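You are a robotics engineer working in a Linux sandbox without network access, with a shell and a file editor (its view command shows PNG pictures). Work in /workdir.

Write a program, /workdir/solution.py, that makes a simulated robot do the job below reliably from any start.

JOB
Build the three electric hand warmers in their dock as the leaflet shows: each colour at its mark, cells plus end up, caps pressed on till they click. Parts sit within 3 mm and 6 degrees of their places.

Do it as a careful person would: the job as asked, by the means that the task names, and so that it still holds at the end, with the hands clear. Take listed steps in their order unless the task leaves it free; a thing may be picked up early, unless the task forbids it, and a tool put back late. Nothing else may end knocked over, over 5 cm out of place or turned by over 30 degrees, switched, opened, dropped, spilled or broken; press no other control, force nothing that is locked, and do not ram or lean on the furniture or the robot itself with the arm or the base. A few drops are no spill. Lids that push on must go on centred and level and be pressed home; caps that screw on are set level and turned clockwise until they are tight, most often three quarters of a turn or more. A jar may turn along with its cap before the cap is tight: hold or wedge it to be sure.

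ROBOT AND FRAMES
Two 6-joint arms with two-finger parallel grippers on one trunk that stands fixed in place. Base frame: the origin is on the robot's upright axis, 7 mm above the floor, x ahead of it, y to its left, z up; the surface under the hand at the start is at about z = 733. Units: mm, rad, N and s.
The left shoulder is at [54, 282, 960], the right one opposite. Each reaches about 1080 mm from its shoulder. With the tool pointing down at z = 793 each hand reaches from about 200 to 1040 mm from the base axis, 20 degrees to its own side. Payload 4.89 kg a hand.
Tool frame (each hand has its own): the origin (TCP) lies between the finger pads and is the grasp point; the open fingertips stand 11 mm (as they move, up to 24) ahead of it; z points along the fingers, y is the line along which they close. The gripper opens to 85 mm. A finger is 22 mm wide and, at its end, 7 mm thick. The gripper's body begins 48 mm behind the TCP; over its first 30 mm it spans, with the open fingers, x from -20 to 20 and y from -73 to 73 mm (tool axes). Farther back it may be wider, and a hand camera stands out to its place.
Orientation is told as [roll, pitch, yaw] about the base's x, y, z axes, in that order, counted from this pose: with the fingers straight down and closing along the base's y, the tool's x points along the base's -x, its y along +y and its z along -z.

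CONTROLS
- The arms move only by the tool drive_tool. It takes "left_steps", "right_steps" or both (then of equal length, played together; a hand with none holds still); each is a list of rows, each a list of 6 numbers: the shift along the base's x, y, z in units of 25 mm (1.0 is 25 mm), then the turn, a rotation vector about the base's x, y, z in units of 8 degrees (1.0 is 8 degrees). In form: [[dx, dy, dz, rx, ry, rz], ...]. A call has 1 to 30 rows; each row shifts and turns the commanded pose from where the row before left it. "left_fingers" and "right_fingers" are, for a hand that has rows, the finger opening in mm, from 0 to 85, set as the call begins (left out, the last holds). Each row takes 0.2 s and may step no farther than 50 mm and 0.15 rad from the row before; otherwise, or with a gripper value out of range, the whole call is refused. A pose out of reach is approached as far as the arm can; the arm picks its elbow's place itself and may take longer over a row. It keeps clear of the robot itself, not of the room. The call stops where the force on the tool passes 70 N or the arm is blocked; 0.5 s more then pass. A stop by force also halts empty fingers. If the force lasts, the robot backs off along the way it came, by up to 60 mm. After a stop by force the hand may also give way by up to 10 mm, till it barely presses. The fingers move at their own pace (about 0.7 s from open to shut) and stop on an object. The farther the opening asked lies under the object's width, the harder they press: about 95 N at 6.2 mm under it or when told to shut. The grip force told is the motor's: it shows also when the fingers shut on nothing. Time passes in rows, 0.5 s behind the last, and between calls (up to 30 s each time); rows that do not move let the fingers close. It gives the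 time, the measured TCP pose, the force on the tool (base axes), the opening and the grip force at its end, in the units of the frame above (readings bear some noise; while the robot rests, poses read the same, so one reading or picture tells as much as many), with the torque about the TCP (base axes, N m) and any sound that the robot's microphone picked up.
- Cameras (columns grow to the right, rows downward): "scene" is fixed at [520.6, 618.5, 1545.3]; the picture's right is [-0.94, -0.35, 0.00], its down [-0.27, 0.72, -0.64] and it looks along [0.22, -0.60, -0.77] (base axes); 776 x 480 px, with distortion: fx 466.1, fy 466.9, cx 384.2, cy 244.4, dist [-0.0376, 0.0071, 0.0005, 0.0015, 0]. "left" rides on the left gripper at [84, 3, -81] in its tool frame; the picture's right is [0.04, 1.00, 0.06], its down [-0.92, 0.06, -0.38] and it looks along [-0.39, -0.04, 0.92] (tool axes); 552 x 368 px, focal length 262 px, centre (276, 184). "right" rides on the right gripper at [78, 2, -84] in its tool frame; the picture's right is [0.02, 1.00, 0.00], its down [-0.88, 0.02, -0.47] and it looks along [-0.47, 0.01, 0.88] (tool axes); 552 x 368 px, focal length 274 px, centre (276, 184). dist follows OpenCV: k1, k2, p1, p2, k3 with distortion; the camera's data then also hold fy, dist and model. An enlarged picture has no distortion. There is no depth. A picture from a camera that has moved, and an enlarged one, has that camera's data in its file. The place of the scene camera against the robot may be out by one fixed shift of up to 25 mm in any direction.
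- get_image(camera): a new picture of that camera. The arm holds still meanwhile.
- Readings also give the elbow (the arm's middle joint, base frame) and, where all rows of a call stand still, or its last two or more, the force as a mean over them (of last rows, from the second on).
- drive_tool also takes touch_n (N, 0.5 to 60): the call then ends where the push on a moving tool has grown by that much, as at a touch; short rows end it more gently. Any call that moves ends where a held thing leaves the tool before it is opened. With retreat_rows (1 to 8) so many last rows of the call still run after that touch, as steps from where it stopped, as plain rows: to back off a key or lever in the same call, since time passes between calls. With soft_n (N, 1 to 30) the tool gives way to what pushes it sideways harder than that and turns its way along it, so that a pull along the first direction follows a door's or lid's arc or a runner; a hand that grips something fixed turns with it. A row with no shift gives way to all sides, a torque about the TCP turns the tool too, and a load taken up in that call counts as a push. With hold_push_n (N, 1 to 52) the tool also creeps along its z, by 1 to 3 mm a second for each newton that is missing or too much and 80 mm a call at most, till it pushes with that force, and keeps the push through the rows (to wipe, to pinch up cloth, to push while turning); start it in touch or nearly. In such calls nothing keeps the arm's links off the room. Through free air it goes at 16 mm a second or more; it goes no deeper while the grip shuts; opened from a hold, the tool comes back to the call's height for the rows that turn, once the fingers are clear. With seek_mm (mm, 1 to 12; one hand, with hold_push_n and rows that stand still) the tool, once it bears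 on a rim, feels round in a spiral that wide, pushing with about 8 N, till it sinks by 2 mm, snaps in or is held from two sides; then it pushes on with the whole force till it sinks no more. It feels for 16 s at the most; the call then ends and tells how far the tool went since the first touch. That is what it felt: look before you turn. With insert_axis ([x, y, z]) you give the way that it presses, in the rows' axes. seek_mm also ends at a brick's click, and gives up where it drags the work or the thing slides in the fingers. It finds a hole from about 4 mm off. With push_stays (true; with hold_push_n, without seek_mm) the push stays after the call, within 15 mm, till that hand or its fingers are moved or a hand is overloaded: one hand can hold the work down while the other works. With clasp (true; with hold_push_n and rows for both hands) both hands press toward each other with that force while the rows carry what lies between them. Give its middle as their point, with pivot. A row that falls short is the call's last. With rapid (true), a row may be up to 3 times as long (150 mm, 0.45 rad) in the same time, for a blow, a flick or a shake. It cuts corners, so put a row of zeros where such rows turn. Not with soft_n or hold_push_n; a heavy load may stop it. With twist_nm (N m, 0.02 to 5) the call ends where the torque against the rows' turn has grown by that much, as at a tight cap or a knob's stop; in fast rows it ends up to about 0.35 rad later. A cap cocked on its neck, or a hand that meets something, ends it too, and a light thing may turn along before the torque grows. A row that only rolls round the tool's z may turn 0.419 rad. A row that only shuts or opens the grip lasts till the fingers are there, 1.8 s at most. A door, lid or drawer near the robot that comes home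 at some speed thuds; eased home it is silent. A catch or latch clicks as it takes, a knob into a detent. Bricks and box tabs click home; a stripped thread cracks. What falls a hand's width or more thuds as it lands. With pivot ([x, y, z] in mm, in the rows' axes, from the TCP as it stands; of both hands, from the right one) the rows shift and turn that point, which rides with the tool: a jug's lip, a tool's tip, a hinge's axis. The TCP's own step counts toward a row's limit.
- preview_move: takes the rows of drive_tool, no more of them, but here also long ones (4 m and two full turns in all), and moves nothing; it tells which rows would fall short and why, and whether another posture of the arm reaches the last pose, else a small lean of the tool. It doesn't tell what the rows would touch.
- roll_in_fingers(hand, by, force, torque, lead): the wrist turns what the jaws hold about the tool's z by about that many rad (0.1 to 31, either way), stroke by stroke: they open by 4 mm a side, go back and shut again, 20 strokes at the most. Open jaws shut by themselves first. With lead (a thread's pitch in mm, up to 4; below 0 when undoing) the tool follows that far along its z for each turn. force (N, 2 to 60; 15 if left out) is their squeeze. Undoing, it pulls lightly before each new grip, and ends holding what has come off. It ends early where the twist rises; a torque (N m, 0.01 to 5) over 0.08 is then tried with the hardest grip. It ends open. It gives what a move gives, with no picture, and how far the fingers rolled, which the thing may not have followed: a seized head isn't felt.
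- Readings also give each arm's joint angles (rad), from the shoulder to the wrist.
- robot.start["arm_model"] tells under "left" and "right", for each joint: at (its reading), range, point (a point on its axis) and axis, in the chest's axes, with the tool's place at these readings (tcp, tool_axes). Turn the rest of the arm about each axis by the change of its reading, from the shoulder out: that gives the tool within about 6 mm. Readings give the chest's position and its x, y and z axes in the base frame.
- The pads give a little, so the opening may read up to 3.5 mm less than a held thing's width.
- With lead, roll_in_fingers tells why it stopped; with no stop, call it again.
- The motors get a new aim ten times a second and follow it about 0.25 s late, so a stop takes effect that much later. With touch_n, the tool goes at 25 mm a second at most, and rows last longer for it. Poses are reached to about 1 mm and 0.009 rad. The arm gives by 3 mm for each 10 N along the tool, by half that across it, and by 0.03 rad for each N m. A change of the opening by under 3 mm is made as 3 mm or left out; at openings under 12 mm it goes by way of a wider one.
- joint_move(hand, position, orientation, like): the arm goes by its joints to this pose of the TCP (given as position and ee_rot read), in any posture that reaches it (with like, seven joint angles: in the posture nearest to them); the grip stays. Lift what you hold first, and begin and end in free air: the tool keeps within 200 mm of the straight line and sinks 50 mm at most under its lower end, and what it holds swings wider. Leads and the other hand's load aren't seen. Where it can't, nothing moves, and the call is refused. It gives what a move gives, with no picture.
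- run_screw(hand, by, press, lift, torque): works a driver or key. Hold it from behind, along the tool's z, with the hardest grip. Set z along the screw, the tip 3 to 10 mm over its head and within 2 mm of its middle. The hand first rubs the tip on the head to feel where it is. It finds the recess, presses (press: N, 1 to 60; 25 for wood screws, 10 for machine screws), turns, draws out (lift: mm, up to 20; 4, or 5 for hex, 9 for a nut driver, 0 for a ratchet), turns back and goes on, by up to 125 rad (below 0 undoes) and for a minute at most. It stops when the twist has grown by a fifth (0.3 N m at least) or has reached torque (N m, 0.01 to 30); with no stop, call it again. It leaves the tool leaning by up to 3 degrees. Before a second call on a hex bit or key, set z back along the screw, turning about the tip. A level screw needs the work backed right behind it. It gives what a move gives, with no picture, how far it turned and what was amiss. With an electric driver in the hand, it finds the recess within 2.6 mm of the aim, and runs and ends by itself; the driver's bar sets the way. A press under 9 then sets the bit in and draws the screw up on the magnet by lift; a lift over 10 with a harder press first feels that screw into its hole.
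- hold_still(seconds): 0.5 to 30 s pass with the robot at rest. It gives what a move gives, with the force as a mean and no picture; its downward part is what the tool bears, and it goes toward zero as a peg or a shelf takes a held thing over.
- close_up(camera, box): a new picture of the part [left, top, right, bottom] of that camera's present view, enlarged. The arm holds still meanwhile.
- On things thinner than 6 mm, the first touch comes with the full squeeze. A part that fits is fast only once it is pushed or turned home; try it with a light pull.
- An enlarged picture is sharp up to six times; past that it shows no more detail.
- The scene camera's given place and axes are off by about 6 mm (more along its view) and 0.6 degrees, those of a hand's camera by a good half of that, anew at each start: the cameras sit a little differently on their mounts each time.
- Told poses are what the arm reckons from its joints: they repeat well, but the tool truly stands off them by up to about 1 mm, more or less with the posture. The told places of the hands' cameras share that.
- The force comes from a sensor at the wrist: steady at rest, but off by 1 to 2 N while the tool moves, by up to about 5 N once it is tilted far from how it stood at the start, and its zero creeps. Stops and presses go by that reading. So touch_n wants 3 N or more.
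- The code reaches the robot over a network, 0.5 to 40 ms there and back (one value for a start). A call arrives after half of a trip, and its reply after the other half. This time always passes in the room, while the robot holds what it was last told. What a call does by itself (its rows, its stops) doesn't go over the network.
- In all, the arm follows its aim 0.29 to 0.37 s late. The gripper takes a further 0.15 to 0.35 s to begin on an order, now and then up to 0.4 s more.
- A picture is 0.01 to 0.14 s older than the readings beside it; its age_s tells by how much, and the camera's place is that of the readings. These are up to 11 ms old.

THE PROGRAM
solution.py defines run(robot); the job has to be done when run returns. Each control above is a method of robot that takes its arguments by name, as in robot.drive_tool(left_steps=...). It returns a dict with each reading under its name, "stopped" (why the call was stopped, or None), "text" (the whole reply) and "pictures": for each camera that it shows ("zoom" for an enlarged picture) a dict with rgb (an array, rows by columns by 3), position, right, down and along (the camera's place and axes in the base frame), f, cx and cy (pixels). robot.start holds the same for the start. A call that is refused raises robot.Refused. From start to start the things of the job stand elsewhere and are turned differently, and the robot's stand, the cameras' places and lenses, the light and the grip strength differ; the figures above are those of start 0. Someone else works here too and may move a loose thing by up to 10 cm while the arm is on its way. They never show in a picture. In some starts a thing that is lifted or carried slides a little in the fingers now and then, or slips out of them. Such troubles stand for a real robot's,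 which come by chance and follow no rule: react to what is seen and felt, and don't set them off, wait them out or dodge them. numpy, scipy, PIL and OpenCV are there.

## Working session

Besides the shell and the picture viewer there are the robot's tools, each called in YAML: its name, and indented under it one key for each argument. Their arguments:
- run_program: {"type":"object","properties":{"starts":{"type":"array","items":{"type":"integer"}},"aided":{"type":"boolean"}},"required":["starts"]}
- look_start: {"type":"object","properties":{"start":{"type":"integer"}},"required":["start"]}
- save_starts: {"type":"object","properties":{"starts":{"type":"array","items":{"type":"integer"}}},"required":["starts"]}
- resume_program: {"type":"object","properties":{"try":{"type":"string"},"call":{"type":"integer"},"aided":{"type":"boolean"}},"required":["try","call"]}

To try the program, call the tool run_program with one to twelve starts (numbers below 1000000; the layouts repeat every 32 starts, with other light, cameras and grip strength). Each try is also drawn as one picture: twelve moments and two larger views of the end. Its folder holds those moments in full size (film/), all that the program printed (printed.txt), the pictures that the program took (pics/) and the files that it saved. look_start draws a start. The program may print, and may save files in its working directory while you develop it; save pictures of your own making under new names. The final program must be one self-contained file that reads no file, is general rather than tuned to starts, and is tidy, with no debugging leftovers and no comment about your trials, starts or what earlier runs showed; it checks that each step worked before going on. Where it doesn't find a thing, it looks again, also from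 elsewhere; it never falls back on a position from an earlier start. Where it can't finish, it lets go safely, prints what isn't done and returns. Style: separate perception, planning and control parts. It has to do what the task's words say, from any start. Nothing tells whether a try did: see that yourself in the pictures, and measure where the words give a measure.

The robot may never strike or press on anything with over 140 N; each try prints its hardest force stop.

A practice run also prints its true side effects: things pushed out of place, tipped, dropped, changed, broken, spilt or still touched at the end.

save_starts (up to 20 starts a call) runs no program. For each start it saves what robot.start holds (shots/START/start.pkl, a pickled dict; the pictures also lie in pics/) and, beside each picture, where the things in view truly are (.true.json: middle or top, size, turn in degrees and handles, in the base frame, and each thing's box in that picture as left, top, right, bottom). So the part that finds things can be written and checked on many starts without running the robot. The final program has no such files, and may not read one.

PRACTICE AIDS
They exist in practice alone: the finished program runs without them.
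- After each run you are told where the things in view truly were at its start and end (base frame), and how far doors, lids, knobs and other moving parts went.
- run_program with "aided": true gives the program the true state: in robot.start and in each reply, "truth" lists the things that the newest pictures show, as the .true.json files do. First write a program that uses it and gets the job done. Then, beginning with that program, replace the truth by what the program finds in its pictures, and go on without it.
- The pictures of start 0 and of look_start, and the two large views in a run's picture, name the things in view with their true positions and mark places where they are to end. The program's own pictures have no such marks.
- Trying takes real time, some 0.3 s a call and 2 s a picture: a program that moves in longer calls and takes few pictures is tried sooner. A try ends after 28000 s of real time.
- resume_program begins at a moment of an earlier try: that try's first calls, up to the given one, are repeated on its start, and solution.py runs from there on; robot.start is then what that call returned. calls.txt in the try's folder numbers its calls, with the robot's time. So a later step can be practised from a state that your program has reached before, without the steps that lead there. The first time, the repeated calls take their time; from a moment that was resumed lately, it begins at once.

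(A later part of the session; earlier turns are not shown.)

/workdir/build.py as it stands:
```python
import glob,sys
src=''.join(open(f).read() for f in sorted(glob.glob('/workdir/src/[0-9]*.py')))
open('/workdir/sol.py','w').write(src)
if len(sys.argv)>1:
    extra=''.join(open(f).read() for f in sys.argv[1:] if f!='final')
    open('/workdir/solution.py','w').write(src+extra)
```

```bash
cd /workdir && cat src/7_plan.py
```

```text
# ======================================================================================
# Planning: what the arms reach and what they must keep clear of
# ======================================================================================

SHOULDER = np.array([60.0, 420.0, 960.0])  # where the left arm's first two axes meet
UPPER_ARM, FOREARM, WRIST_OFFSET, WRIST_LINK, HAND_LENGTH = 425.0, 392.0, 134.0, 100.0, 242.0
ARM_RADIUS = 60.0
MOST_STRETCH = 806.0
MOST_ROLL = 155.0
MOST_LEAN = 52.0


def parking_pose(side):
    """Out of the other arm's way, with the camera on the middle of the table."""
    return shift(470, 480 * SIDES[side], 1080) @ turn(z=-50 * SIDES[side]) @ turn(y=-40) @ FINGERS_DOWN


class Posture:
    """How an arm stands for each of an array of tool poses."""

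    def __init__(self, side, tools):
        self.side, self.tools = side, tools
        shoulder = SHOULDER * [1, SIDES[side], 1]
        axis = tools[:, :3, 2]
        wrist = tools[:, :3, 3] - HAND_LENGTH * axis
        x, y, _ = (wrist - shoulder).T
        bearing = np.arctan2(y, x) + SIDES[side] * np.arcsin((WRIST_OFFSET / np.hypot(x, y)).clip(0, 1))
        self.ahead = np.c_[np.cos(bearing), np.sin(bearing), 0 * bearing]
        link = unit(np.cross(axis, np.cross(UP, self.ahead)))
        knee = wrist - WRIST_LINK * link
        out, up = ((knee - shoulder) * self.ahead).sum(1), knee[:, 2] - shoulder[2]
        self.bearing = np.degrees(bearing)
        self.stretch = np.hypot(out, up)
        self.roll = np.degrees(np.arctan2((np.cross(axis, link) * tools[:, :3, 0]).sum(1), -(link * tools[:, :3, 0]).sum(1)))
        self.lean = np.degrees(np.arccos(-axis[:, 2].clip(-1, 1)))

        cosine = (UPPER_ARM ** 2 + self.stretch ** 2 - FOREARM ** 2) / (2 * UPPER_ARM * self.stretch)
        rise = (np.arctan2(up, out) + np.arccos(cosine.clip(-1, 1)))[:, None]
        elbow = shoulder + UPPER_ARM * (np.cos(rise) * self.ahead + np.sin(rise) * UP)
        cuff = shoulder + out[:, None] * self.ahead + up[:, None] * UP
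        forearm = [cuff + share * (elbow - cuff) for share in np.linspace(0, 1, 7)]
        self.spine = np.stack([wrist + 45 * axis, wrist, (wrist + knee) / 2, knee, (knee + cuff) / 2, *forearm], 1)

    def strain(self):
        """A cost for each pose: infinite where the arm cannot go, or would come near the other one."""
        parked = parking_pose(self.side)[:2, 3] * [1, -1]
        apart = np.linalg.norm(np.hstack([self.spine, self.tools[:, None, :3, 3]])[..., :2] - parked, axis=2).min(1)
        possible = (self.stretch < MOST_STRETCH) & (np.abs(self.roll) < MOST_ROLL) & (self.lean < MOST_LEAN) & (apart > 220)
        cost = (self.lean / 25) ** 2 + 0.4 * (self.roll / MOST_ROLL) ** 2 + ramp(self.stretch, 780, MOST_STRETCH)
        return np.where(possible, cost, np.inf)


def within_reach(side, tools):
    """The poses, each drawn toward the shoulder as far as it takes to reach it."""
    tools = np.array(tools)
    for _ in range(6):
        posture = Posture(side, tools)
        tools[:, :3, 3] -= posture.ahead * (posture.stretch - MOST_STRETCH).clip(0)[:, None]
    return tools


def box_surface(low, high, gap):
    axes = [np.linspace(a, b, int(np.ceil((b - a) / gap)) + 1) for a, b in zip(low, high)]
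    points = np.stack(np.meshgrid(*axes), -1).reshape(-1, 3)
    return points[((points == low) | (points == high)).any(1)]


@functools.lru_cache
def hand_points(opening):
    """Points all over the hand and its camera in the tool frame, with some room to spare behind the fingers."""
    fittings = [((30, -24, -125), (104, 24, -74)), ((-62, -24, -125), (-30, 24, -78))]
    clouds = []
    for low, high in gripper_boxes(opening) + fittings:
        spare = 0 if high[2] > -40 else 5
        clouds.append(box_surface(np.subtract(low, spare), np.add(high, spare), 14 if spare else 5.5))
    return np.vstack(clouds)


def carried(tools, points):
    """Points of the tool frame, for each of an array of tool poses."""
    tools = tools.astype(np.float32)
    return points.astype(np.float32) @ tools[:, :3, :3].transpose(0, 2, 1) + tools[:, None, :3, 3]


class Terrain:
    """The bench as a relief: what is above it can also be reached straight from above."""

    # Room kept beside and under the hand, and what it costs to have less.
    MARGINS = ((10, 2.5, 0.5), (4, 2.5, 1.5), (2, 2.0, 4.0), (0, 1.5, np.inf))

    def __init__(self, bench, but=None):
        self.grid = Grid(*WORKSPACE, 2)
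        self.awkward = bench.awkward
        self.widened = {0: bench.relief(self.grid, bench.outlines(but))}

    def intrusion(self, points, margin):
        """How deep each set of points dips into the relief when that is widened by the margin."""
        if margin not in self.widened:
            rounds = int(np.ceil(margin / 10))
            self.widened[margin] = cv2.dilate(self.widened[0], disc(margin / rounds / self.grid.step), iterations=rounds)
        return (self.widened[margin][self.grid.cells(points)] - points[..., 2]).max(-1)

    def crowding(self, tools, opening):
        """A cost for each tool pose: the closer the hand comes to things, the higher."""
        points = carried(tools, hand_points(round(opening)))
        cost, close = np.zeros(len(tools)), np.arange(len(tools))
        for beside, under, price in self.MARGINS:
            close = close[self.intrusion(points[close], beside) > -under]
            cost[close] = price
        return cost

    def costs(self, tools, opening, rise=80):
        """For each arm, what it costs to come down to each of the tool poses."""
        costs = {}
        for side in SIDES:
            posture = Posture(side, tools)
            cost = np.maximum(posture.strain(), Posture(side, shift(z=rise) @ tools).strain())
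            costs[side] = np.where(self.intrusion(posture.spine, ARM_RADIUS) > -ARM_RADIUS, np.inf, cost)
        wanted = np.isfinite(np.minimum(*costs.values())) & (np.abs(tools[:, 2, 1]) < 0.5)
        crowding = np.full(len(tools), np.inf)
        crowding[wanted] = self.crowding(tools[wanted], opening)
        for pose in self.awkward:
            crowding += 5 * (np.abs((tools - pose) / [0.35, 0.35, 0.35, 20]).max((1, 2)) < 1)
        return {side: cost + crowding for side, cost in costs.items()}

    def path(self, side, start, goal, opening, load):
        """Tool poses that lead up from the start, over everything on the way, and down to the goal.

        A load is carried no higher than it has to be.
        """
        ends = np.array([np.r_[pose[:3, 3], swing_and_yaw(side, pose)] for pose in (start, goal)])
        change = ends[1] - ends[0]
        count = int(max(np.linalg.norm(change[:3]) / 40, np.linalg.norm(change[3:]) / 7)) + 2
        tools = [shift(*row[:3]) @ turn(*row[3:5]) @ turn(z=row[5]) @ FINGERS_DOWN for row in np.linspace(*ends, count)]
        points = hand_points(round(opening))
        if load:
            points = np.vstack([points, apply(load.pose, box_surface(load.shape.low, load.shape.high, 10))])
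            tools = [shift(z=ends[:, 2].min() - tool[2, 3]) @ tool for tool in tools[:-1]] + tools[-1:]
        for _ in range(3):
            tools = within_reach(side, tools)
            lift = np.maximum(self.intrusion(carried(tools, points), 20) + 15,
                              self.intrusion(Posture(side, tools).spine, ARM_RADIUS + 10) + ARM_RADIUS)
            needed = np.maximum(ndimage.maximum_filter1d(tools[:, 2, 3] + lift, 3), tools[:, 2, 3])
            tools[:, 2, 3] = np.minimum(np.maximum.accumulate(needed), np.maximum.accumulate(needed[::-1])[::-1])
        above = [shift(z=np.clip(near[2, 3] - pose[2, 3], 0, 60)) @ pose for pose, near in ((start, tools[0]), (goal, tools[-1]))]
        return [above[0], *tools, above[1], goal]


def swing_and_yaw(side, tool):
    """A tool orientation as a swing about x and y after a yaw, counted the way that the wrist can turn."""
    swing = unit(np.cross(-UP, tool[:3, 2])) * angle_between(-UP, tool[:3, 2])
    bearing = Posture(side, tool[None]).bearing[0]
    return swing[0], swing[1], bearing + wrapped(heading(-(turn(*-swing) @ tool)[:3, 0]) - bearing)


# ======================================================================================
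# Planning: grasps, moves and places to look from
# ======================================================================================

FINGER_GAP = 6.5  # by so much the open fingers are wider than the part
# The flat of each kind that the pads may take: half its length along x and y, and its lower and upper end.
FLATS = {"core": (19, 8.5, 16, 63.7), "shell": (18, 7.5, 0, 44), "cap": (18, 7.5, 0, 32), "cell": (0, 0, 1.4, 62.3),
         "bridge": (19, 8.5, 0, 9.9)}
# A cell is let go this far above its seat at most, so that the fingers can hold it lower down.
SLACK = {"cell": 8.0}
# The ways in, as six-vectors from where a part meets its mate.  A shell fits its core closely, so it
# leans to hook one corner over that of the core, is drawn up against it, and only then set straight.
STRAIGHT_IN = ((0, 0, 9, 0, 0, 0), (0, 0, -4, 0, 0, 0))
CORNER_FIRST = ((2.5, 2.5, 10, -7, 4, 0), (2.5, 2.5, 1.5, -7, 4, 0), (-1.2, -1, 0.5, -7, 4, 0),
                (-1.2, -1, -4, -3, 2, 0), (0, 0, -9, 0, 0, 0))


class Grasps:
    """The ways to take one kind of part, as tool poses in its frame.

    The array `tools` is indexed by grip and by the turns about the part's axis that leave it
    the same; `widths` and `costs` are indexed by grip.
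    """

    def __init__(self, kind, shape, scale):
        half_x, half_y, low, high = np.multiply(FLATS[kind], scale)
        self.spins = np.array([turn(z=angle) for angle in range(0, 360, 15 if kind == "cell" else 180)])
        size = np.ptp(max(shape.solids, key=lambda points: np.ptp(points[:, 2])), axis=0)
        grips = []
        for quarter, width, half in [(0, size[1], half_x)] + [(90, size[0], half_y)] * (kind != "cell"):
            flat = np.array([(x, 0, z) for x in np.linspace(-half, half, 9) for z in np.arange(low + 0.25, high, 0.5)])
            for x, z, lead, tilt in self.pinches(half, low, high):
                tool = shift(x, 0, z) @ turn(y=tilt) @ FINGERS_DOWN @ shift(z=lead - fingertip(width))
                cost = self.looseness(flat, tool, width) + 0.5 * (x != 0) + 1.5 * (abs(x) > half - 2 and x != 0) + 0.3 * (quarter != 0)
                if np.isfinite(cost) and self.fits(shape, turn(z=quarter) @ tool, width):
                    grips.append((self.spins @ turn(z=quarter) @ tool, width, cost))
        if kind == "cell":
            length = shape.size[2]
            ends = self.spins @ shift(*shape.middle) @ turn(x=90) @ shift(z=6 - fingertip(length))
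            grips += [(ends @ shift(x) @ turn(z=roll), length, 4.0 + abs(x) / 10) for x in (0, -5, 5) for roll in (0, 180)]
        self.tools, self.widths, self.costs = (np.array(column) for column in zip(*grips))

    @staticmethod
    def pinches(half, low, high):
        """Points (x, z) of a flat, how far the fingertips reach past them, and the fingers' angle from the part's axis."""
        depths = ((1, 0), (3, 1), (4, 3), (6, 5), (9, 0), (9, 7), (13, 2), (13, 11))
        depths = [(down, lead) for down, lead in depths if down < high - low - 2]
        pinches = [(x, high - down, lead, tilt) for x in ((0, -9, 9) if half > 12 else (0,)) for down, lead in depths
                   for tilt in (0, 8, 16, 24, 32, 40, 45, 50)]
        pinches += [(max(half - 1, 5), high - down, lead, tilt) for down, lead in depths[1::2] for tilt in range(-32, 33, 16)]
        pinches += [(0, low + down, lead, tilt) for down, lead in depths for tilt in (135, 155, 180)]
        pinches += [(max(half - 4, 0), z, lead, tilt) for z in np.arange(high - 4, low + 3, -9) for lead in (2, 6)
                    for tilt in (45, 68, 90, 112, 135)]
        return dict.fromkeys(pinches + [(-x, z, lead, wrapped(-tilt)) for x, z, lead, tilt in pinches])

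    @staticmethod
    def looseness(flat, tool, width):
        """A cost that grows as less of the flat lies under the pad."""
        x, _, z = apply(inverse(tool), flat).T
        touched = flat[(np.abs(x) < PAD_WIDTH / 2) & (z < fingertip(width)) & (z > fingertip(width) - PAD_LENGTH)]
        if not len(touched):
            return np.inf
        depth = 0.5 * len(touched) / min(9, 9 * PAD_WIDTH / (np.ptp(flat[:, 0]) + 1e-6))
        return 15 / depth if depth > 3 else np.inf

    @staticmethod
    def fits(shape, tool, width):
        """Whether the part keeps clear of the palm."""
        x, _, z = apply(inverse(tool), box_surface(shape.low, shape.high, 8)).T
        return not ((np.abs(x) < 24) & (z < fingertip(width) - 48)).any()

    def costs_at(self, terrain, pose):
        """For each arm, the cost of each grip and turn on a part in this pose."""
        costs = {side: np.zeros(self.tools.shape[:2]) for side in SIDES}
        for width in np.unique(self.widths):
            chosen = self.widths == width
            for side, cost in terrain.costs((pose @ self.tools[chosen]).reshape(-1, 4, 4), width + FINGER_GAP).items():
                costs[side][chosen] = cost.reshape(-1, len(self.spins))
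        return costs

    def best(self, taking, leaving):
        """The cheapest way to serve both ends: its cost, arm, width, and the grasp at each end."""
        totals = {side: taking[side] + (leaving[side].min(1) + self.costs)[:, None] for side in SIDES}
        side = min(SIDES, key=lambda side: totals[side].min())
        grip, spin = np.unravel_index(totals[side].argmin(), totals[side].shape)
        release = self.tools[grip, leaving[side][grip].argmin()]
        return totals[side].min(), side, self.widths[grip], self.tools[grip, spin], release

    def righting(self, tipped):
        """Costs that leave only those grips with which a tipped part can be turned a quarter toward upright."""
        angles = np.degrees(np.arccos(-self.tools[:, :, 2, 2].clip(-1, 1)))
        return dict.fromkeys(SIDES, np.where(np.abs(angles - (90 * tipped - 45)) < 6, 15.0 * tipped, np.inf))


@dataclass
class Move:
    """Taking a part and bringing it to a seat, or else to a spot on the table where it can be taken better.

    `grasp` and `release` are the tool's poses in the frames of the part and of its goal.
    """
    cost: float
    side: str
    width: float
    grasp: np.ndarray
    release: np.ndarray
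    part: Part
    seat: Seat = None
    spot: np.ndarray = None

    @property
    def spin(self):
        """The turn about its own axis with which the part arrives at its goal."""
        return self.release @ inverse(self.grasp)


class Planner:
    DETOUR = 3.0  # the cost of setting a part down on the way

    def __init__(self, bench, cameras):
        self.bench, self.cameras = bench, cameras
        self.grasps = {kind: Grasps(kind, shape, bench.scale) for kind, shape in bench.shapes.items()}

    def release_pose(self, seat):
        return shift(z=SLACK.get(seat.kind, 0.0)) @ self.bench.part_at(seat).pose

    def next_move(self, kind):
        """The best move toward filling the open seats of this kind, or None; first the dock is cleared."""
        choices = [[part] for part in self.bench.strays()] + [[part for part in self.bench.loose if part.kind == kind]]
        return next(filter(None, (self.best_move(parts) for parts in choices if parts)), None)

    def best_move(self, parts):
        """The best move for one of some parts of one kind, or None."""
        kind = parts[0].kind
        grasps, seats = self.grasps[kind], self.bench.open_seats(kind)
        terrain = Terrain(self.bench, but=parts[0] if len(parts) == 1 else None)
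        taking = [grasps.costs_at(Terrain(self.bench, but=part), part.pose) for part in parts]
        leaving = [grasps.costs_at(terrain, self.release_pose(seat)) for seat in seats]
        moves = [[Move(*grasps.best(take, leave), part, seat) for seat, leave in zip(seats, leaving)]
                 for part, take in zip(parts, taking)]
        table = [[min(move.cost, 50) + 1000 * (not move.seat.takes(move.part)) for move in row] for row in moves]
        for row, column in sorted(zip(*linear_sum_assignment(table)), key=lambda pair: table[pair[0]][pair[1]]):
            options = [moves[row][column]] if kind == self.bench.step() else []
            if not options or options[0].cost > 2.5 * self.DETOUR:
                options += self.detours(parts[row], taking[row], leaving[column])
            move = min(options, key=lambda move: move.cost, default=None)
            if move and np.isfinite(move.cost):
                return move
        return None

    def detours(self, part, taking, leaving):
        """Moves that set the part down on the table, no more tipped than it is, costed all the way to its seat."""
        grasps, terrain = self.grasps[part.kind], Terrain(self.bench, but=part)
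        for there in self.spots(part):
            if there.tipped <= part.tipped:
                costs = grasps.costs_at(terrain, there.pose)
                move = Move(*grasps.best(taking, costs), part, spot=there.pose)
                move.cost += self.DETOUR + grasps.best(costs, grasps.righting(there.tipped) if there.tipped else leaving)[0]
                yield move

    def spots(self, part):
        """The part in all the poses in which it could rest on free places of the table."""
        for place, rest in itertools.product(self.free_places(part), rests_of(part.kind)):
            for yaw in range(0, 1 if part.kind == "cell" and rest != "broad side" else RESTS[rest][1], 45):
                yield replace(part, pose=shift(*place, self.bench.table) @ turn(z=yaw) @ resting(part.shape, rest))

    def free_places(self, part, count=3):
        """Roomy places on the bare table, near the part and the dock."""
        grid = self.bench.grid
        free = self.bench.bare & (self.bench.relief(grid, self.bench.outlines(but=part)) < self.bench.table + 1)
        room = ndimage.distance_transform_edt(free) * grid.step
        places, room = grid.places(*np.nonzero(room > 50)), room[room > 50]
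        wanted = (self.bench.dock[:2, 3] + part.middle[:2]) / 2 * [0, 0.6] + [640, 0]
        worth = np.minimum(room, 100) - 0.25 * np.linalg.norm(places - wanted, axis=1)
        for _ in range(count):
            if len(places):
                best = places[worth.argmax()]
                yield best
                apart = np.linalg.norm(places - best, axis=1) > 110
                places, worth = places[apart], worth[apart]

    def laying_aside(self, side, part, tool, width):
        """The tool pose that lays the held part on a free place of the table, upright if it can be."""
        spots = list(self.spots(part))
        tools = np.array([there.pose @ inverse(part.pose) @ tool for there in spots])
        costs = Terrain(self.bench).costs(tools, width + FINGER_GAP)[side]
        return tools[(costs + [10 * there.tipped for there in spots]).argmin()]

    def way_in(self, side, kind, meeting, grasp, opening):
        """The tool poses that lead a part into its mate, leaning to the side that suits the arm best."""
        steps = np.array(CORNER_FIRST if kind == "shell" else STRAIGHT_IN)
        ways = np.array([[meeting @ nudge(step) @ grasp for step in steps * [x, y, 1, y, x, 1]]
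                         for x, y in itertools.product((1, -1), repeat=2)])
        costs = Terrain(self.bench).costs(ways[:, 1], opening, rise=10)[side].clip(0, 100)
        return ways[(costs + Posture(side, ways[:, 1]).stretch / 100).argmin()]

    def viewing(self, point, direction):
        """The arm and tool pose from which a camera sees the point from about that direction."""
        turns = [turn(z=yaw) @ turn(y=tilt) @ FINGERS_DOWN for yaw in range(0, 360, 15) for tilt in range(-40, 31, 10)]
        terrain, options = Terrain(self.bench), []
        for (side, camera), distance in itertools.product(self.cameras.items(), (230, 310)):
            tools = shift(*point) @ np.array(turns) @ shift(*-apply(camera.mount, [0, -0.15 * distance, distance]))
            askew = 1 - unit((tools @ camera.mount)[:, :3, 3] - point) @ unit(direction)
            costs = terrain.costs(shift(z=-20) @ tools, FULL_OPENING, rise=20)[side] + 40 * askew
            options.append((costs.min(), side, tools[costs.argmin()]))
        return min(options, key=lambda option: option[0])[1:]

    def pressing(self, point, opening, yaws, pull=0 * UP):
        """The arm and tool pose that put the fingertips' lower edge on the point, free for a pull; or None."""
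        tools = np.array([shift(*point) @ turn(z=yaw) @ turn(y=tilt) @ FINGERS_DOWN for yaw in yaws for tilt in range(-36, 37, 6)])
        corners = carried(tools, pad_shape(opening).corners)
        lowest = corners[..., 2] < corners[..., 2].min(1, keepdims=True) + 0.01
        tools[:, :3, 3] += point - (corners * lowest[..., None]).sum(1) / lowest.sum(1, keepdims=True)
        terrain = Terrain(self.bench)
        stages = [terrain.costs(shift(*share * pull + 4 * UP) @ tools, opening, rise=30) for share in (0, 0.5, 1)]
        costs = {side: sum(stage[side] for stage in stages) for side in SIDES}
        side = min(SIDES, key=lambda side: costs[side].min())
        return (side, tools[costs[side].argmin()]) if np.isfinite(costs[side].min()) else None

    def pulls(self, part, length=45.0):
        """Level shifts that would give the part more room, the best first; a cell must not be set rolling."""
        terrain = Terrain(self.bench, but=part)
        level = np.abs(terrain.widened[0] - part.corners[:, 2].min()) < 3.5
        room = (ndimage.distance_transform_edt(level) - ndimage.distance_transform_edt(~level)) * terrain.grid.step
        outline = apply(part.pose, box_surface(part.shape.low, part.shape.high, 6))

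        def room_after(pull):
            gaps = room[terrain.grid.cells(outline + np.linspace(0.2, 1, 5)[:, None, None] * pull)].clip(None, 40)
            return gaps.min(1).mean() + gaps.mean()

        angles = heading(part.pose[:3, 2]) + np.arange(0, 360, 180 if part.kind == "cell" else 20)
        pulls = [apply(turn(z=angle), [length, 0, 0]) for angle in angles]
        return sorted((pull for pull in pulls if room_after(pull) > room_after(0 * UP) + 2), key=room_after, reverse=True)

    def next_drag(self, kind):
        """A low, hemmed-in part of this kind, a pull that frees it, and the arm and tool pose for that; or None."""
        for part in self.bench.loose:
            if part.kind == kind and part.merit > 0.6 and np.ptp(part.corners[:, 2]) < 40:
                for pull in self.pulls(part):
                    plan = self.pressing(np.r_[part.middle[:2], part.corners[:, 2].max()], 0.0, range(0, 360, 15), pull)
                    if plan:
                        return part, pull, *plan
        return None


LOOKING_HEIGHT = WORK_LEVEL + 280


def survey_poses(side, trays):
    """Where one arm looks from to cover its half of the workplace, which the trays mark out."""
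    middles = sorted((tray.mean(0) for tray in trays), key=lambda middle: middle[1])
    frame = shift(*np.mean([middles[0], middles[-1]], 0), LOOKING_HEIGHT) @ turn(z=heading(middles[-1] - middles[0]) - 90)
    stations = [(-340, 130, 0), (-340, 340, 0), (-340, 540, 0), (-230, 420, 0), (-230, 250, 0), (-230, 80, 0),
                (-90, 80, 0), (-90, 250, 0), (-90, 420, 0), (50, 420, 0), (50, 250, 0), (50, 80, 0),
                (50, 150, -130), (50, 290, -130), (20, 400, -110)]
    return within_reach(side, [frame @ shift(x, y * SIDES[side]) @ turn(z=yaw * SIDES[side]) @ FINGERS_DOWN
                               for x, y, yaw in stations])


def inspection_poses(place):
    """The arm that is nearer to a place, and three poses from which it sees the place from different sides."""
    side = "left" if place[1] > 0 else "right"
    frame = shift(*place[:2], LOOKING_HEIGHT) @ turn(z=heading(place - SHOULDER * [1, SIDES[side], 1]))
    return side, within_reach(side, [frame @ shift(x, y) @ turn(-y / 10, tilt) @ FINGERS_DOWN
                                     for x, y, tilt in ((-60, 110, -12), (70, 0, -6), (-60, -110, -12))])
```

```bash
cd /workdir && cat src/8_control.py dev.py stress.py dbg.py rec.py; cat lg; cat tmp/t27.py
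```

```text
# ======================================================================================
# Control
# ======================================================================================

class Setback(Exception):
    """A step did not work out, in the given tool pose if that may have been the reason."""

    def __init__(self, what, tool=None):
        super().__init__(what)
        self.tool = tool


class Bump(Setback):
    """An arm came down on something; `outline` tells about where its top is."""

    def __init__(self, what, tool, side):
        super().__init__(what, tool)
        self.outline = Posture(side, tool[None]).spine[0, 3:6] - (ARM_RADIUS - 30) * UP


class Arm:
    """One arm with its gripper and camera."""

    SQUEEZE = 5.0  # the fingers are told to close this far under a part's width

    def __init__(self, robot, side):
        self.robot, self.side = robot, side
        self.snaps = 0
        self.load = None  # the part in the hand, with its pose in the tool frame
        self.read(robot.start)
        self.aim = self.pose
        self.camera = Camera(robot.start["pictures"][side], self.pose)

    def read(self, reply):
        self.pose = shift(*reply[f"{self.side}_position"])
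        self.pose[:3, :3] = Rotation.from_euler("xyz", reply[f"{self.side}_ee_rot"]).as_matrix() @ FINGERS_DOWN[:3, :3]
        self.force = np.array(reply[f"{self.side}_contact_force"], float)
        self.opening = reply[f"{self.side}_opening"]
        self.holding = reply[f"{self.side}_finger_force"] > 6 and self.opening > 5
        sounds = " ".join(line for line in reply["text"].splitlines() if line.startswith("heard"))
        self.snaps += "snap" in sounds or "click" in sounds

    def follow(self, poses, pace=48.0, fingers=None, **options):
        """Drives through the poses, `pace` mm a row at most; tells whether it got to the end."""
        rows, aims = [], [self.aim]
        for pose in poses:
            start = aims[-1]
            step = np.r_[pose[:3, 3] - start[:3, 3], as_vector(pose @ inverse(start))[3:]]
            count = int(np.ceil(max(np.linalg.norm(step[:3]) / pace, np.linalg.norm(step[3:]) / 8.4) - 1e-6))
            for share in np.arange(1, count + 1) / max(count, 1):
                rows.append((step / count / [25, 25, 25, 8, 8, 8]).tolist())
                aims.append(placed(turn(*share * step[3:]) @ start, start[:3, 3] + share * step[:3]))
        rows.append([0.0] * 6)
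        if fingers is not None:
            options[f"{self.side}_fingers"] = float(np.clip(fingers, 0, FULL_OPENING))
        for first in range(0, len(rows), 30):
            reply = self.robot.drive_tool(**{f"{self.side}_steps": rows[first:first + 30]}, **options)
            self.read(reply)
            if self.load and not self.holding:
                lost, self.load, self.aim = self.load, None, self.pose
                raise Setback(f"the {lost} slipped out of the fingers")
            if "leant on" in reply["text"] and aims[-1][2, 3] < aims[0][2, 3]:
                self.aim = self.pose
                raise Bump(f"the {self.side} arm touched something", self.pose, self.side)
            if reply["stopped"]:
                self.aim = self.pose
                return False
        # The arm keeps its own aim; it can differ from the reading only by the arm's small steps.
        limit = np.repeat([0.6, 0.3], 3)
        self.aim = self.pose @ nudge(as_vector(inverse(self.pose) @ aims[-1]).clip(-limit, limit))
        return True

    def go(self, poses, pace=48.0, fingers=None):
        """Drives through poses in free air."""
        if not self.follow(poses, pace, fingers):
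            raise Setback(f"the {self.side} arm was stopped on its way")

    def distance_to(self, pose):
        return np.linalg.norm((self.pose - pose)[:3, 3])

    def boxes(self, load=False):
        """Boxes round the hand where it now is, and round its load if that is asked for."""
        hand = [(self.pose, *box) for box in gripper_boxes(self.opening)]
        return hand + ([self.carried().box] if load and self.load else [])

    def carried(self):
        """The part in the hand, where it now is."""
        return replace(self.load, pose=self.pose @ self.load.pose)

    def rise(self, height, pace=20.0):
        return self.follow([shift(z=height) @ self.aim], pace)

    def feel_to(self, pose, force):
        """Goes slowly to the pose, but stops at a touch; tells whether it got there."""
        return self.follow([pose], pace=5.0, touch_n=force)

    def set_fingers(self, opening):
        self.follow([], fingers=opening)

    def look(self):
        return View(self.robot.get_image(camera=self.side)["pictures"][self.side], self.camera, self.opening)

    def look_at(self, point, radius):
        """An enlarged view of a ball of this radius round the point."""
        x, y, depth = apply(inverse(self.pose @ self.camera.mount), point)
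        frame = self.camera.frame
        half = frame / 2 * np.clip(2 * radius * self.camera.focal / depth / frame[1], 1 / 6, 1)
        middle = np.clip(self.camera.centre + self.camera.focal * np.array([x, y]) / depth, half, frame - half)
        box = np.rint([*(middle - half), *(middle + half)]).astype(int).tolist()
        return View(self.robot.close_up(camera=self.side, box=box)["pictures"]["zoom"], self.camera, self.opening)


# ---- development harness ----
import pickle as _pk, time as _tm, traceback as _tb
np.set_printoptions(precision=1, suppress=True, linewidth=200)
class _Rec:
    def __init__(s): s.n = 0; s.pics = 0; s.f = None
    def __len__(s): return s.n
    def append(s, e):
        s.n += 1; s.pics += e[0] != 'drive_tool'
        if s.f: _pk.dump(e, s.f); s.f.flush()
_LOG = []; _REC = _Rec(); _CLK = [0]; _LF = []
def _log(*a):
    _LOG.append('%6.1f ' % _CLK[0] + ' '.join(str(x) for x in a))
    for f in _LF: f.write(_LOG[-1] + '\n'); f.flush()
def _rest(p):
    z = p.pose[2]; return 'U' if z[2] > .7 else 'D' if z[2] < -.7 else 'B' if abs(z[1]) > .7 else 'N'
def _ps(p): return '%s%s m%.2f %s y%d t%d' % (p, _rest(p), p.merit, p.middle, heading(p.pose[:3, 0]), angle_between(p.pose[:3, 2], UP))
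class _Rob:
    def __init__(s, r): s.r = r; s.start = r.start; s.Refused = r.Refused; _REC.append(('start', {}, r.start))
    def __getattr__(s, n):
        def call(**k):
            r = getattr(s.r, n)(**k); _REC.append((n, k, r)); _CLK[0] = r.get('clock', _CLK[0])
            if n == 'drive_tool':
                side = 'left' if 'left_steps' in k else 'right'
                ex = [l[:130] for l in r['text'].split('\n') if not l.startswith(('left_', 'right_', 'chest', 'clock', 'left joints', 'right joints', 'hardest', 'mean'))]
                if ex or r['stopped'] or np.linalg.norm(r[side + '_contact_force']) > (6 if r[side + '_opening'] > 14 else 45):
                    _log('   #%d' % (len(_REC) - 1), side[0], np.array(r[side + '_position']), 'F', np.array(r[side + '_contact_force']), 'op', r[side + '_opening'], r[side + '_finger_force'], ex)
            return r
        return call
def _wrap(owner, name, after):
    f = getattr(owner, name) if owner else globals()[name]
    def g(*a, **k):
        t = _tm.process_time(); r = f(*a, **k); after(r, _tm.process_time() - t, *a); return r
    if owner: setattr(owner, name, g)
    else: globals()[name] = g
_wrap(None, 'calibrate', lambda r, t, *a: _log('dock', r[0][:3, 3], '%.1f s=%.4f' % (heading(r[0][:3, 0]), r[1])))
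for _n in ('resting_candidates', 'askew_candidates'): _wrap(Bench, _n, lambda r, t, b, *a, _n=_n: r and _log(_n, len(r), 'cpu %.1f' % t))
_wrap(Bench, 'map_obstacles', lambda r, t, b, *a: _log('stock #%d' % (len(_REC) - 1), len(b.loose), 'of', sum(not s.filled for s in b.seats), ''.join('01'[s.filled] for s in b.seats), '\n   ' + '\n   '.join(map(_ps, b.loose)), '\n   obst', [(o[:, :2].mean(0).astype(int).tolist(), int(o[0, 2] - b.table), len(o)) for o in b.obstacles if len(o) > 4]))
_wrap(Planner, 'next_move', lambda m, t, *a: _log('MOVE #%d' % (len(_REC) - 1), m and (_ps(m.part), m.side, 'cost %.1f w %.1f tilt %d' % (m.cost, m.width, angle_between(m.grasp[:3, 2], -UP)), str(m.seat) if m.seat else m.spot[:3, 3]), 'cpu %.1f' % t))
_wrap(Planner, 'next_drag', lambda m, t, *a: _log('DRAG #%d' % (len(_REC) - 1), m and (_ps(m[0]), m[1], m[2], 'tilt %d' % angle_between(m[3][:3, 2], -UP)), 'cpu %.1f' % t))
_wrap(None, 'refit', lambda r, t, p, v, *a: len(v) <= 2 and a and type(a[0]) is list and r.merit > .3 and _log('   fit #%d' % (len(_REC) - 1), p.kind, len(v), 'm%.2f' % r.merit, 'd', r.middle - p.middle, as_vector(r.pose @ inverse(p.pose))[3:]))
_wrap(None, 'fit_pose', lambda r, t, sh, p, v, fr, *a: list(fr) == [1, 1, 1, .3, .3, .3] and _log('   reg %.2f' % r[1], (r[0] - p)[:3, 3], as_vector(inverse(v[0].pose) @ r[0] @ inverse(p) @ v[0].pose)))
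_wrap(Job, 'check_seat', lambda r, t, j, seat, *a: _log('   SEAT', seat.offset))
_run = run
_print = print
def print(*a): _log(*a); _print('%.0f' % _CLK[0], *a)
def run(robot):
    if not getattr(robot, 'offline', 0) == 1:
        _LF.append(open('log.txt', 'w')); _REC.f = open('rec.pkl', 'wb')
    try: _run(_Rob(robot))
    except Exception: print(_tb.format_exc()[-900:])
    _print('calls', len(_REC), 'pics', _REC.pics)

# ---- stress harness: drops parts on purpose ----
_cross = Job.cross; _DROPS = []; _RNG = []
def _dropping(job, arm, goal, fingers=None):
    if not _RNG: _RNG.append(np.random.default_rng(int(job.robot.start['pictures']['scene']['rgb'].sum()) + SEED))
    rng = _RNG[0]
    if arm.load and job.progress() not in _DROPS and len(_DROPS) < MOST and rng.random() < CHANCE[arm.load.kind]:
        _DROPS.append(job.progress())
        poses = Terrain(job.bench).path(arm.side, arm.aim, goal, arm.opening, arm.load)
        k = rng.integers(1, len(poses) - 2); up = shift(z=rng.uniform(0, 25))
        arm.go([up @ p for p in poses[:k]], 25.0)
        lost = arm.carried(); arm.load = None
        _log('DROP', _ps(lost), 'at', k, 'of', len(poses))
        arm.go([up @ p for p in poses[k:k + 2]], 40.0, fingers=arm.opening + 3.5)
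        raise Setback(f"the {lost} was dropped on purpose")
    if arm.load: _DROPS_OK.add(job.progress())
    return _cross(job, arm, goal, fingers)
_DROPS_OK = set()
Job.cross = _dropping
SEED, MOST, CHANCE = 1, 6, dict(core=.4, shell=.4, cell=.25, bridge=.4, cap=.5)
import subprocess,sys,pickle,time
subprocess.run([sys.executable,'/workdir/build.py'])
sys.path.insert(0,'/workdir')
from sol import *
import sol
from mont import montage
from rec import load_rec
np.set_printoptions(precision=2,suppress=True,linewidth=170)
def tool_of(e):
    T=np.eye(4); T[:3,:3]=e['R']; T[:3,3]=e['pos']; return T
def load(path):
    D=pickle.load(open(path,'rb')); S=D[0] if isinstance(D,tuple) else D
    cams={}
    for e in S:
        if e['side'] not in cams: cams[e['side']]=Camera(e['pic'],tool_of(e))
    V=[View(e['pic'],cams[e['side']],e['op']) for e in S]
    return V,cams,D
def draw(view,items,z=1,blockers=(),crop=None):
    im=cv2.resize(view.rgb[...,::-1],None,fx=z,fy=z,interpolation=cv2.INTER_CUBIC)
    for shape,pose in items:
        e=find_edges(shape,pose,view,4,blockers)
        if not len(e.points): continue
        ok=(e.strength*ramp(np.abs(e.offset),3,1.5)).max(1)
        for p,o in zip(view.project(e.points),ok):
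            cv2.circle(im,tuple(np.round(((p+.5)*z-.5)*16).astype(int)),12,(0,255,255) if o>.5 else (0,0,255),-1,cv2.LINE_AA,4)
    if crop is not None:
        c=view.project(crop[0])*z; r=crop[1]*z*view.focal/np.linalg.norm(view.eye-crop[0])
        im=cv2.getRectSubPix(im,(int(3*r),int(2*r)),(float(c[0]),float(c[1])))
    return im
from truthlib import truth
def cal(st):
    V,cams,D=load(f'runs/008_start{st}/S.pkl'); P,s,M=pickle.load(open('tmp/cal.pkl','rb'))[st]
    for k in cams: cams[k].mount=M[k]
    return V,cams,D,P,s
def kind_of(t): return t['name'].split()[-1]
def colour_of(t): c=t['name'].split()[0]; return c if c in COLOURS else None
import os
class Run:
    def __init__(s,name):
        s.R=R=load_rec(name)
        class F: start=R[0][2]
        s.arms={k:Arm(F,k) for k in SIDES}; s.V={}; s.tool={}; s.surveys=[]; cur=[]
        for k,(n,a,r) in enumerate(R):
            if n=='drive_tool':
                for arm in s.arms.values(): arm.read(r)
                s.tool[k]=s.arms['left' if 'left_steps' in a else 'right'].pose
            elif n in('get_image','close_up') and a['camera']!='scene':
                arm=s.arms[a['camera']]; s.V[k]=View(list(r['pictures'].values())[0],arm.camera,arm.opening)
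                if n=='get_image' and arm.pose[2,3]<1100: cur.append(k)
                elif n=='close_up' and cur: s.surveys.append(cur); cur=[]
        if cur: s.surveys.append(cur)
        f=f'/workdir/runs/{name}/cal.pkl'; ov=s.views(s.surveys[0])
        if not os.path.exists(f):
            d,sc=calibrate(ov,*find_dock(ov)); pickle.dump((d,sc,{k:a.camera.mount for k,a in s.arms.items()}),open(f,'wb'))
        s.dock,s.scale,M=pickle.load(open(f,'rb'))
        for k in M: s.arms[k].camera.mount=M[k]
        s.bench=Bench(ov,s.dock,s.scale)
    def views(s,ks): return [s.V[k] for k in ks if k in s.V]
    def fill(s,kinds):
        for seat in s.bench.seats: seat.filled=seat.kind in kinds
def rest(p):
    z=p.pose[2]; return 'U' if z[2]>.7 else 'D' if z[2]<-.7 else 'B' if abs(z[1])>.7 else 'N'
def ps(p): return '%s%s m%.2f %s y%d t%d'%(p,rest(p),p.merit,p.middle.round(1),heading(p.pose[:3,0 if abs(p.pose[2,2])>.7 else 2]),angle_between(p.pose[:3,2],UP))
def shares(part,views,blockers=()):
    out=[]
    for paint,end,points in part.shape.patches:
        pl=[(v,patch_pixels(part,points,v,blockers)) for v in views if part.turns_end_to(end,v)]
        vals=[x for v,px in pl if px.size for x in look_up(v.paints[paint],px)[0]]
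        out.append('%s %.2f'%(paint,np.mean(vals)/255) if len(vals)>=3 else '-')
    return ' '.join(out)+' sup %.2f'%Edges.joined([find_edges(part.shape,part.pose,v,4,blockers) for v in views]).support()
import re
def stocks(name):
    out=[]; filled=None
    for l in open(f'/workdir/runs/{name}/log.txt'):
        m=re.search(r'stock #(\d+) (\d+) of (\d+) (\S+)',l)
        if m: out.append((int(m[1]),int(m[2]),int(m[3]),m[4]))
    return out
def restock(r,name,i,filled=None,verbose=True):
    end,_,n,bits=stocks(name)[i]; b=r.bench; ks=[s for s in r.surveys if s[-1]<=end][-1][-(24 if name<'019' else 30):]
    bits=filled or (bits if bits[0] in '01' else '1'*(18-n)+'0'*n)
    for s,c in zip(b.seats,bits): s.filled=s.done=c=='1'; s.offset=np.zeros(3)
    ov=r.views(ks); views=ov+r.views(range(ks[-1]+1,end+1)); b.loose=[]; r.ov,r.all=ov,views
    for find in (b.resting_candidates,b.askew_candidates):
        t=time.time(); c=find(ov); sl=b.shortlist(c,.36,1); b.take_stock(b.loose+c,views)
        if verbose and c: print(name,i,find.__name__,len(c),'short',len(sl),'->',len(b.loose),'of',bits.count('0'),'%.1fs'%(time.time()-t),'| odd:',[ps(p) for p in b.loose if p.merit<.7 or angle_between(p.pose[:3,2],UP)>4],'| spare:',[ps(p) for p in sl if not any(p.overlaps(q) for q in b.loose)])
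    b.map_obstacles(ov); return b
import pickle
def load_rec(name):
    out=[]
    with open(f'/workdir/runs/{name}/rec.pkl','rb') as f:
        try:
            while True: out.append(pickle.load(f))
        except (EOFError,pickle.UnpicklingError): pass
    return out[0] if isinstance(out[0],list) else out
#!/bin/bash
# lg run from to
grep -v '^   [a-z]' /workdir/runs/$1/log.txt | awk -v a=${2:-0} -v b=${3:-99999} '$1>=a && $1<=b' | sed 's/stopped in row/row/; s/ ([a-z]* hand): the force on the tool changed by.*/ touch/; s/   */ /g' | cut -c1-${4:-200}
from dbg import *
name='012_start5'; r=Run(name); b=restock(r,name,2,verbose=False); pl=Planner(b,{k:a.camera for k,a in r.arms.items()})
part=b.loose[0]; T=Terrain(b,but=part); g=pl.grasps['bridge']
print(apply(part.pose,box_corners(part.shape.low,part.shape.high))[::2])
for w in np.unique(g.widths):
    tools=(part.pose@g.tools[g.widths==w]).reshape(-1,4,4)
    pts=carried(tools,hand_points(round(w+8))); d=T.intrusion(pts,0); k=np.argsort(d)[:4]
    print(w,np.isfinite(Posture('right',tools).strain()).sum(),d[k],[(inverse(part.pose)@tools[i])[:3,3] for i in k])
print(pl.next_drag('bridge'))
```

```bash
cd /workdir && python3 build.py final && grep -c leant runs/019*/log.txt; for r in 40 46 47 48; do echo == $r; grep -E "Setback|DROP|DRAG" runs/019_start$r/log.txt | cut -c1-170; done
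```

```text
runs/019_start40/log.txt:0
runs/019_start44/log.txt:0
runs/019_start45/log.txt:0
runs/019_start46/log.txt:0
runs/019_start47/log.txt:0
runs/019_start48/log.txt:0
== 40
 132.7 DROP pink coreU m0.82 [849.6 403.1 796.6] y166 t0 at 2 of 13
 134.2 Setback: the pink core was dropped on purpose.
 428.9 DROP cellU m0.84 [ 824.4 -133.7  829.4] y68 t0 at 3 of 10
 430.1 Setback: the cell was dropped on purpose.
 608.3 DROP cellU m0.77 [914.1 -70.2 864.6] y86 t0 at 11 of 14
 610.0 Setback: the cell was dropped on purpose.
 792.5 DROP cellU m0.91 [789.6 -10.9 859.8] y-1 t0 at 9 of 14
 794.0 Setback: the cell was dropped on purpose.
1021.3 DROP cellB m0.87 [700.2  10.3 808.5] y81 t88 at 9 of 19
1022.5 Setback: the cell was dropped on purpose.
1199.9 DRAG #911 None cpu 0.1
1199.9 Setback: no cell is to be found where it can be taken.
1323.4 DRAG #1012 None cpu 0.1
1323.4 Setback: no cell is to be found where it can be taken.
1448.6 DRAG #1113 None cpu 0.1
1448.6 Setback: no cell is to be found where it can be taken.
1573.0 DRAG #1214 None cpu 0.1
1573.0 Setback: no cell is to be found where it can be taken.
1700.4 DRAG #1315 None cpu 0.1
1700.4 Setback: no cell is to be found where it can be taken.
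1827.7 DRAG #1416 None cpu 0.1
1827.7 Setback: no cell is to be found where it can be taken.
1954.3 DRAG #1517 None cpu 0.1
1954.3 Setback: no cell is to be found where it can be taken.
== 46
 134.9 DROP purple coreU m0.86 [974.2 267.7 832.9] y50 t0 at 1 of 15
 136.2 Setback: the purple core was dropped on purpose.
 289.8 DROP teal coreU m0.85 [1007.9  166.5  813.1] y90 t10 at 1 of 13
 291.6 Setback: the teal core was dropped on purpose.
 448.6 DRAG #378 ('teal coreB m0.89 [1063.   178.7  746.7] y81 t92', array([14.3, 42.7,  0. ]), 'left', 'tilt 36') cpu 0.3
 476.4 Setback: the fingers did not get the teal core.
 613.2 Setback: the fingers did not get the teal core.
 753.6 Setback: the fingers did not get the teal core.
 895.9 Setback: the fingers did not get the teal core.
1034.7 Setback: the fingers did not get the teal core.
1184.1 Setback: the fingers did not get the teal core.
1320.6 Setback: the fingers did not get the teal core.
== 47
 255.1 DROP pink shellU m0.89 [883.  -40.  868.3] y92 t0 at 6 of 10
 256.3 Setback: the pink shell was dropped on purpose.
 391.8 Setback: the shell of the pink warmer is not in its place.
 535.8 Setback: the teal shell slipped out of the fingers.
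 665.3 DROP teal shellU m0.94 [777.8 -15.2 788. ] y15 t0 at 1 of 15
 666.9 Setback: the teal shell was dropped on purpose.
 831.6 DROP purple shellU m0.81 [698.1 -58.6 802.8] y3 t0 at 12 of 15
 833.3 Setback: the purple shell was dropped on purpose.
1026.6 DROP cellU m0.73 [ 882.6 -244.7  870.5] y96 t0 at 9 of 13
1028.5 Setback: the cell was dropped on purpose.
1338.3 Setback: the cell slipped out of the fingers.
1466.6 DROP cellB m0.79 [ 661.2 -140.2  768.6] y90 t90 at 5 of 8
1468.3 Setback: the cell was dropped on purpose.
1614.8 Setback: the cell slipped out of the fingers.
1770.7 DROP bridgeU m0.96 [ 825.7 -226.7  859.2] y88 t0 at 9 of 13
1771.9 Setback: the bridge was dropped on purpose.
== 48
 160.9 DROP purple coreU m0.77 [831.8 -67.5 849.6] y69 t1 at 14 of 17
 162.6 Setback: the purple core was dropped on purpose.
 453.5 DROP cellU m0.73 [ 816.4 -206.3  854.8] y25 t0 at 6 of 11
 454.8 Setback: the cell was dropped on purpose.
 668.3 DROP cellU m0.81 [ 837.5 -134.   884.8] y94 t0 at 10 of 14
 669.5 Setback: the cell was dropped on purpose.
 968.8 DRAG #685 None cpu 0.0
 968.8 Setback: no cell is to be found where it can be taken.
1092.2 DRAG #783 None cpu 0.0
1092.2 Setback: no cell is to be found where it can be taken.
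1222.3 DRAG #881 None cpu 0.0
1222.3 Setback: no cell is to be found where it can be taken.
1352.0 DRAG #979 None cpu 0.0
1352.0 Setback: no cell is to be found where it can be taken.
1478.3 DRAG #1077 None cpu 0.0
1478.3 Setback: no cell is to be found where it can be taken.
1602.5 DRAG #1174 None cpu 0.0
1602.5 Setback: no cell is to be found where it can be taken.
1729.9 DRAG #1272 None cpu 0.0
1729.9 Setback: no cell is to be found where it can be taken.
```

```bash
cd /workdir && tail -40 runs/019_start40/log.txt | cut -c1-220; echo; tail -30 runs/019_start48/log.txt | cut -c1-220
```

```text
1656.6 resting_candidates 25 cpu 6.0
1700.4 stock #1315 7 of 7 111111111110000000 
   cellB m0.85 [ 983.6 -106.4  749. ] y-161 t88
   bridgeU m0.96 [ 780.2 -333.9  753.4] y117 t1
   bridgeU m0.96 [ 666.2 -183.5  747.3] y107 t0
   bridgeU m0.95 [ 658.8 -388.7  747.2] y22 t0
   purple capU m0.94 [733.2 241.1 762.4] y103 t0
   pink capU m0.78 [569.9 375.9 755.4] y91 t0
   teal capU m0.75 [611.9 282.4 755.5] y42 t0 
   obst [([528, -534], 265, 268), ([764, -519], 121, 104)]
1700.4 MOVE #1315 None cpu 4.1
1700.4 DRAG #1315 None cpu 0.1
1700.4 Setback: no cell is to be found where it can be taken.
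1784.9 resting_candidates 23 cpu 5.9
1827.7 stock #1416 7 of 7 111111111110000000 
   cellB m0.87 [ 983.5 -106.3  748.9] y-161 t89
   bridgeU m0.94 [ 666.1 -183.6  747.1] y107 t0
   bridgeU m0.94 [ 780.3 -334.1  753.1] y117 t1
   bridgeU m0.94 [ 658.8 -388.9  747.3] y22 t0
   purple capU m0.95 [733.4 241.1 762.2] y103 t0
   pink capU m0.75 [570.2 376.  755.2] y91 t0
   teal capU m0.74 [612.2 282.4 755.1] y42 t0 
   obst [([526, -533], 265, 299), ([764, -520], 125, 103)]
1827.7 MOVE #1416 None cpu 4.2
1827.7 DRAG #1416 None cpu 0.1
1827.7 Setback: no cell is to be found where it can be taken.
1910.2 resting_candidates 23 cpu 6.0
1954.3 stock #1517 7 of 7 111111111110000000 
   cellB m0.87 [ 983.6 -106.3  749.1] y-161 t89
   bridgeU m0.96 [ 666.2 -183.6  747.3] y107 t0
   bridgeU m0.95 [ 658.7 -388.8  747.4] y22 t0
   bridgeU m0.95 [ 780.3 -334.   753.4] y117 t1
   purple capU m0.87 [733.2 241.1 762.6] y103 t0
   teal capU m0.81 [612.  282.3 755.7] y42 t0
   pink capU m0.77 [569.9 375.9 755.7] y91 t0 
   obst [([526, -533], 265, 302), ([765, -520], 117, 98)]
1954.3 MOVE #1517 None cpu 4.1
1954.3 DRAG #1517 None cpu 0.1
1954.3 Setback: no cell is to be found where it can be taken.
1968.6 Not done: cell of the purple warmer, bridge of the pink warmer, bridge of the teal warmer, bridge of the purple warmer, cap of the pink warmer, cap of the teal warmer, cap of the purple warmer.

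1478.3 MOVE #1077 None cpu 3.9
1478.3 DRAG #1077 None cpu 0.0
1478.3 Setback: no cell is to be found where it can be taken.
1557.8 resting_candidates 22 cpu 5.8
1602.5 stock #1174 7 of 7 111111011111000000 
   cellB m0.82 [ 854.8 -239.5  746.2] y-135 t89
   bridgeU m0.98 [ 638.4 -256.7  737.9] y31 t0
   bridgeU m0.97 [ 729.2 -329.3  743.4] y-1 t0
   bridgeU m0.88 [ 670.2 -360.9  737.9] y86 t0
   teal capU m0.92 [940.2 209.8 752.8] y14 t0
   pink capU m0.85 [640.  355.8 746.2] y91 t0
   purple capU m0.82 [679.7 194.1 746.6] y72 t0 
   obst []
1602.5 MOVE #1174 None cpu 4.3
1602.5 DRAG #1174 None cpu 0.0
1602.5 Setback: no cell is to be found where it can be taken.
1686.6 resting_candidates 22 cpu 4.8
1729.9 stock #1272 7 of 7 111111011111000000 
   cellB m0.81 [ 854.9 -239.6  746.1] y-136 t89
   bridgeU m0.98 [ 638.3 -256.7  737.9] y31 t0
   bridgeU m0.98 [ 729.  -329.2  743.3] y-1 t0
   bridgeU m0.88 [ 670.2 -360.8  737.8] y85 t0
   teal capU m0.93 [940.2 209.9 752.9] y14 t0
   purple capU m0.82 [679.9 194.1 746.6] y72 t0
   pink capU m0.81 [639.8 355.6 746.5] y91 t0 
   obst []
1729.9 MOVE #1272 None cpu 4.3
1729.9 DRAG #1272 None cpu 0.0
1729.9 Setback: no cell is to be found where it can be taken.
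1744.4 Not done: cell of the pink warmer, bridge of the pink warmer, bridge of the teal warmer, bridge of the purple warmer, cap of the pink warmer, cap of the teal warmer, cap of the purple warmer.
```

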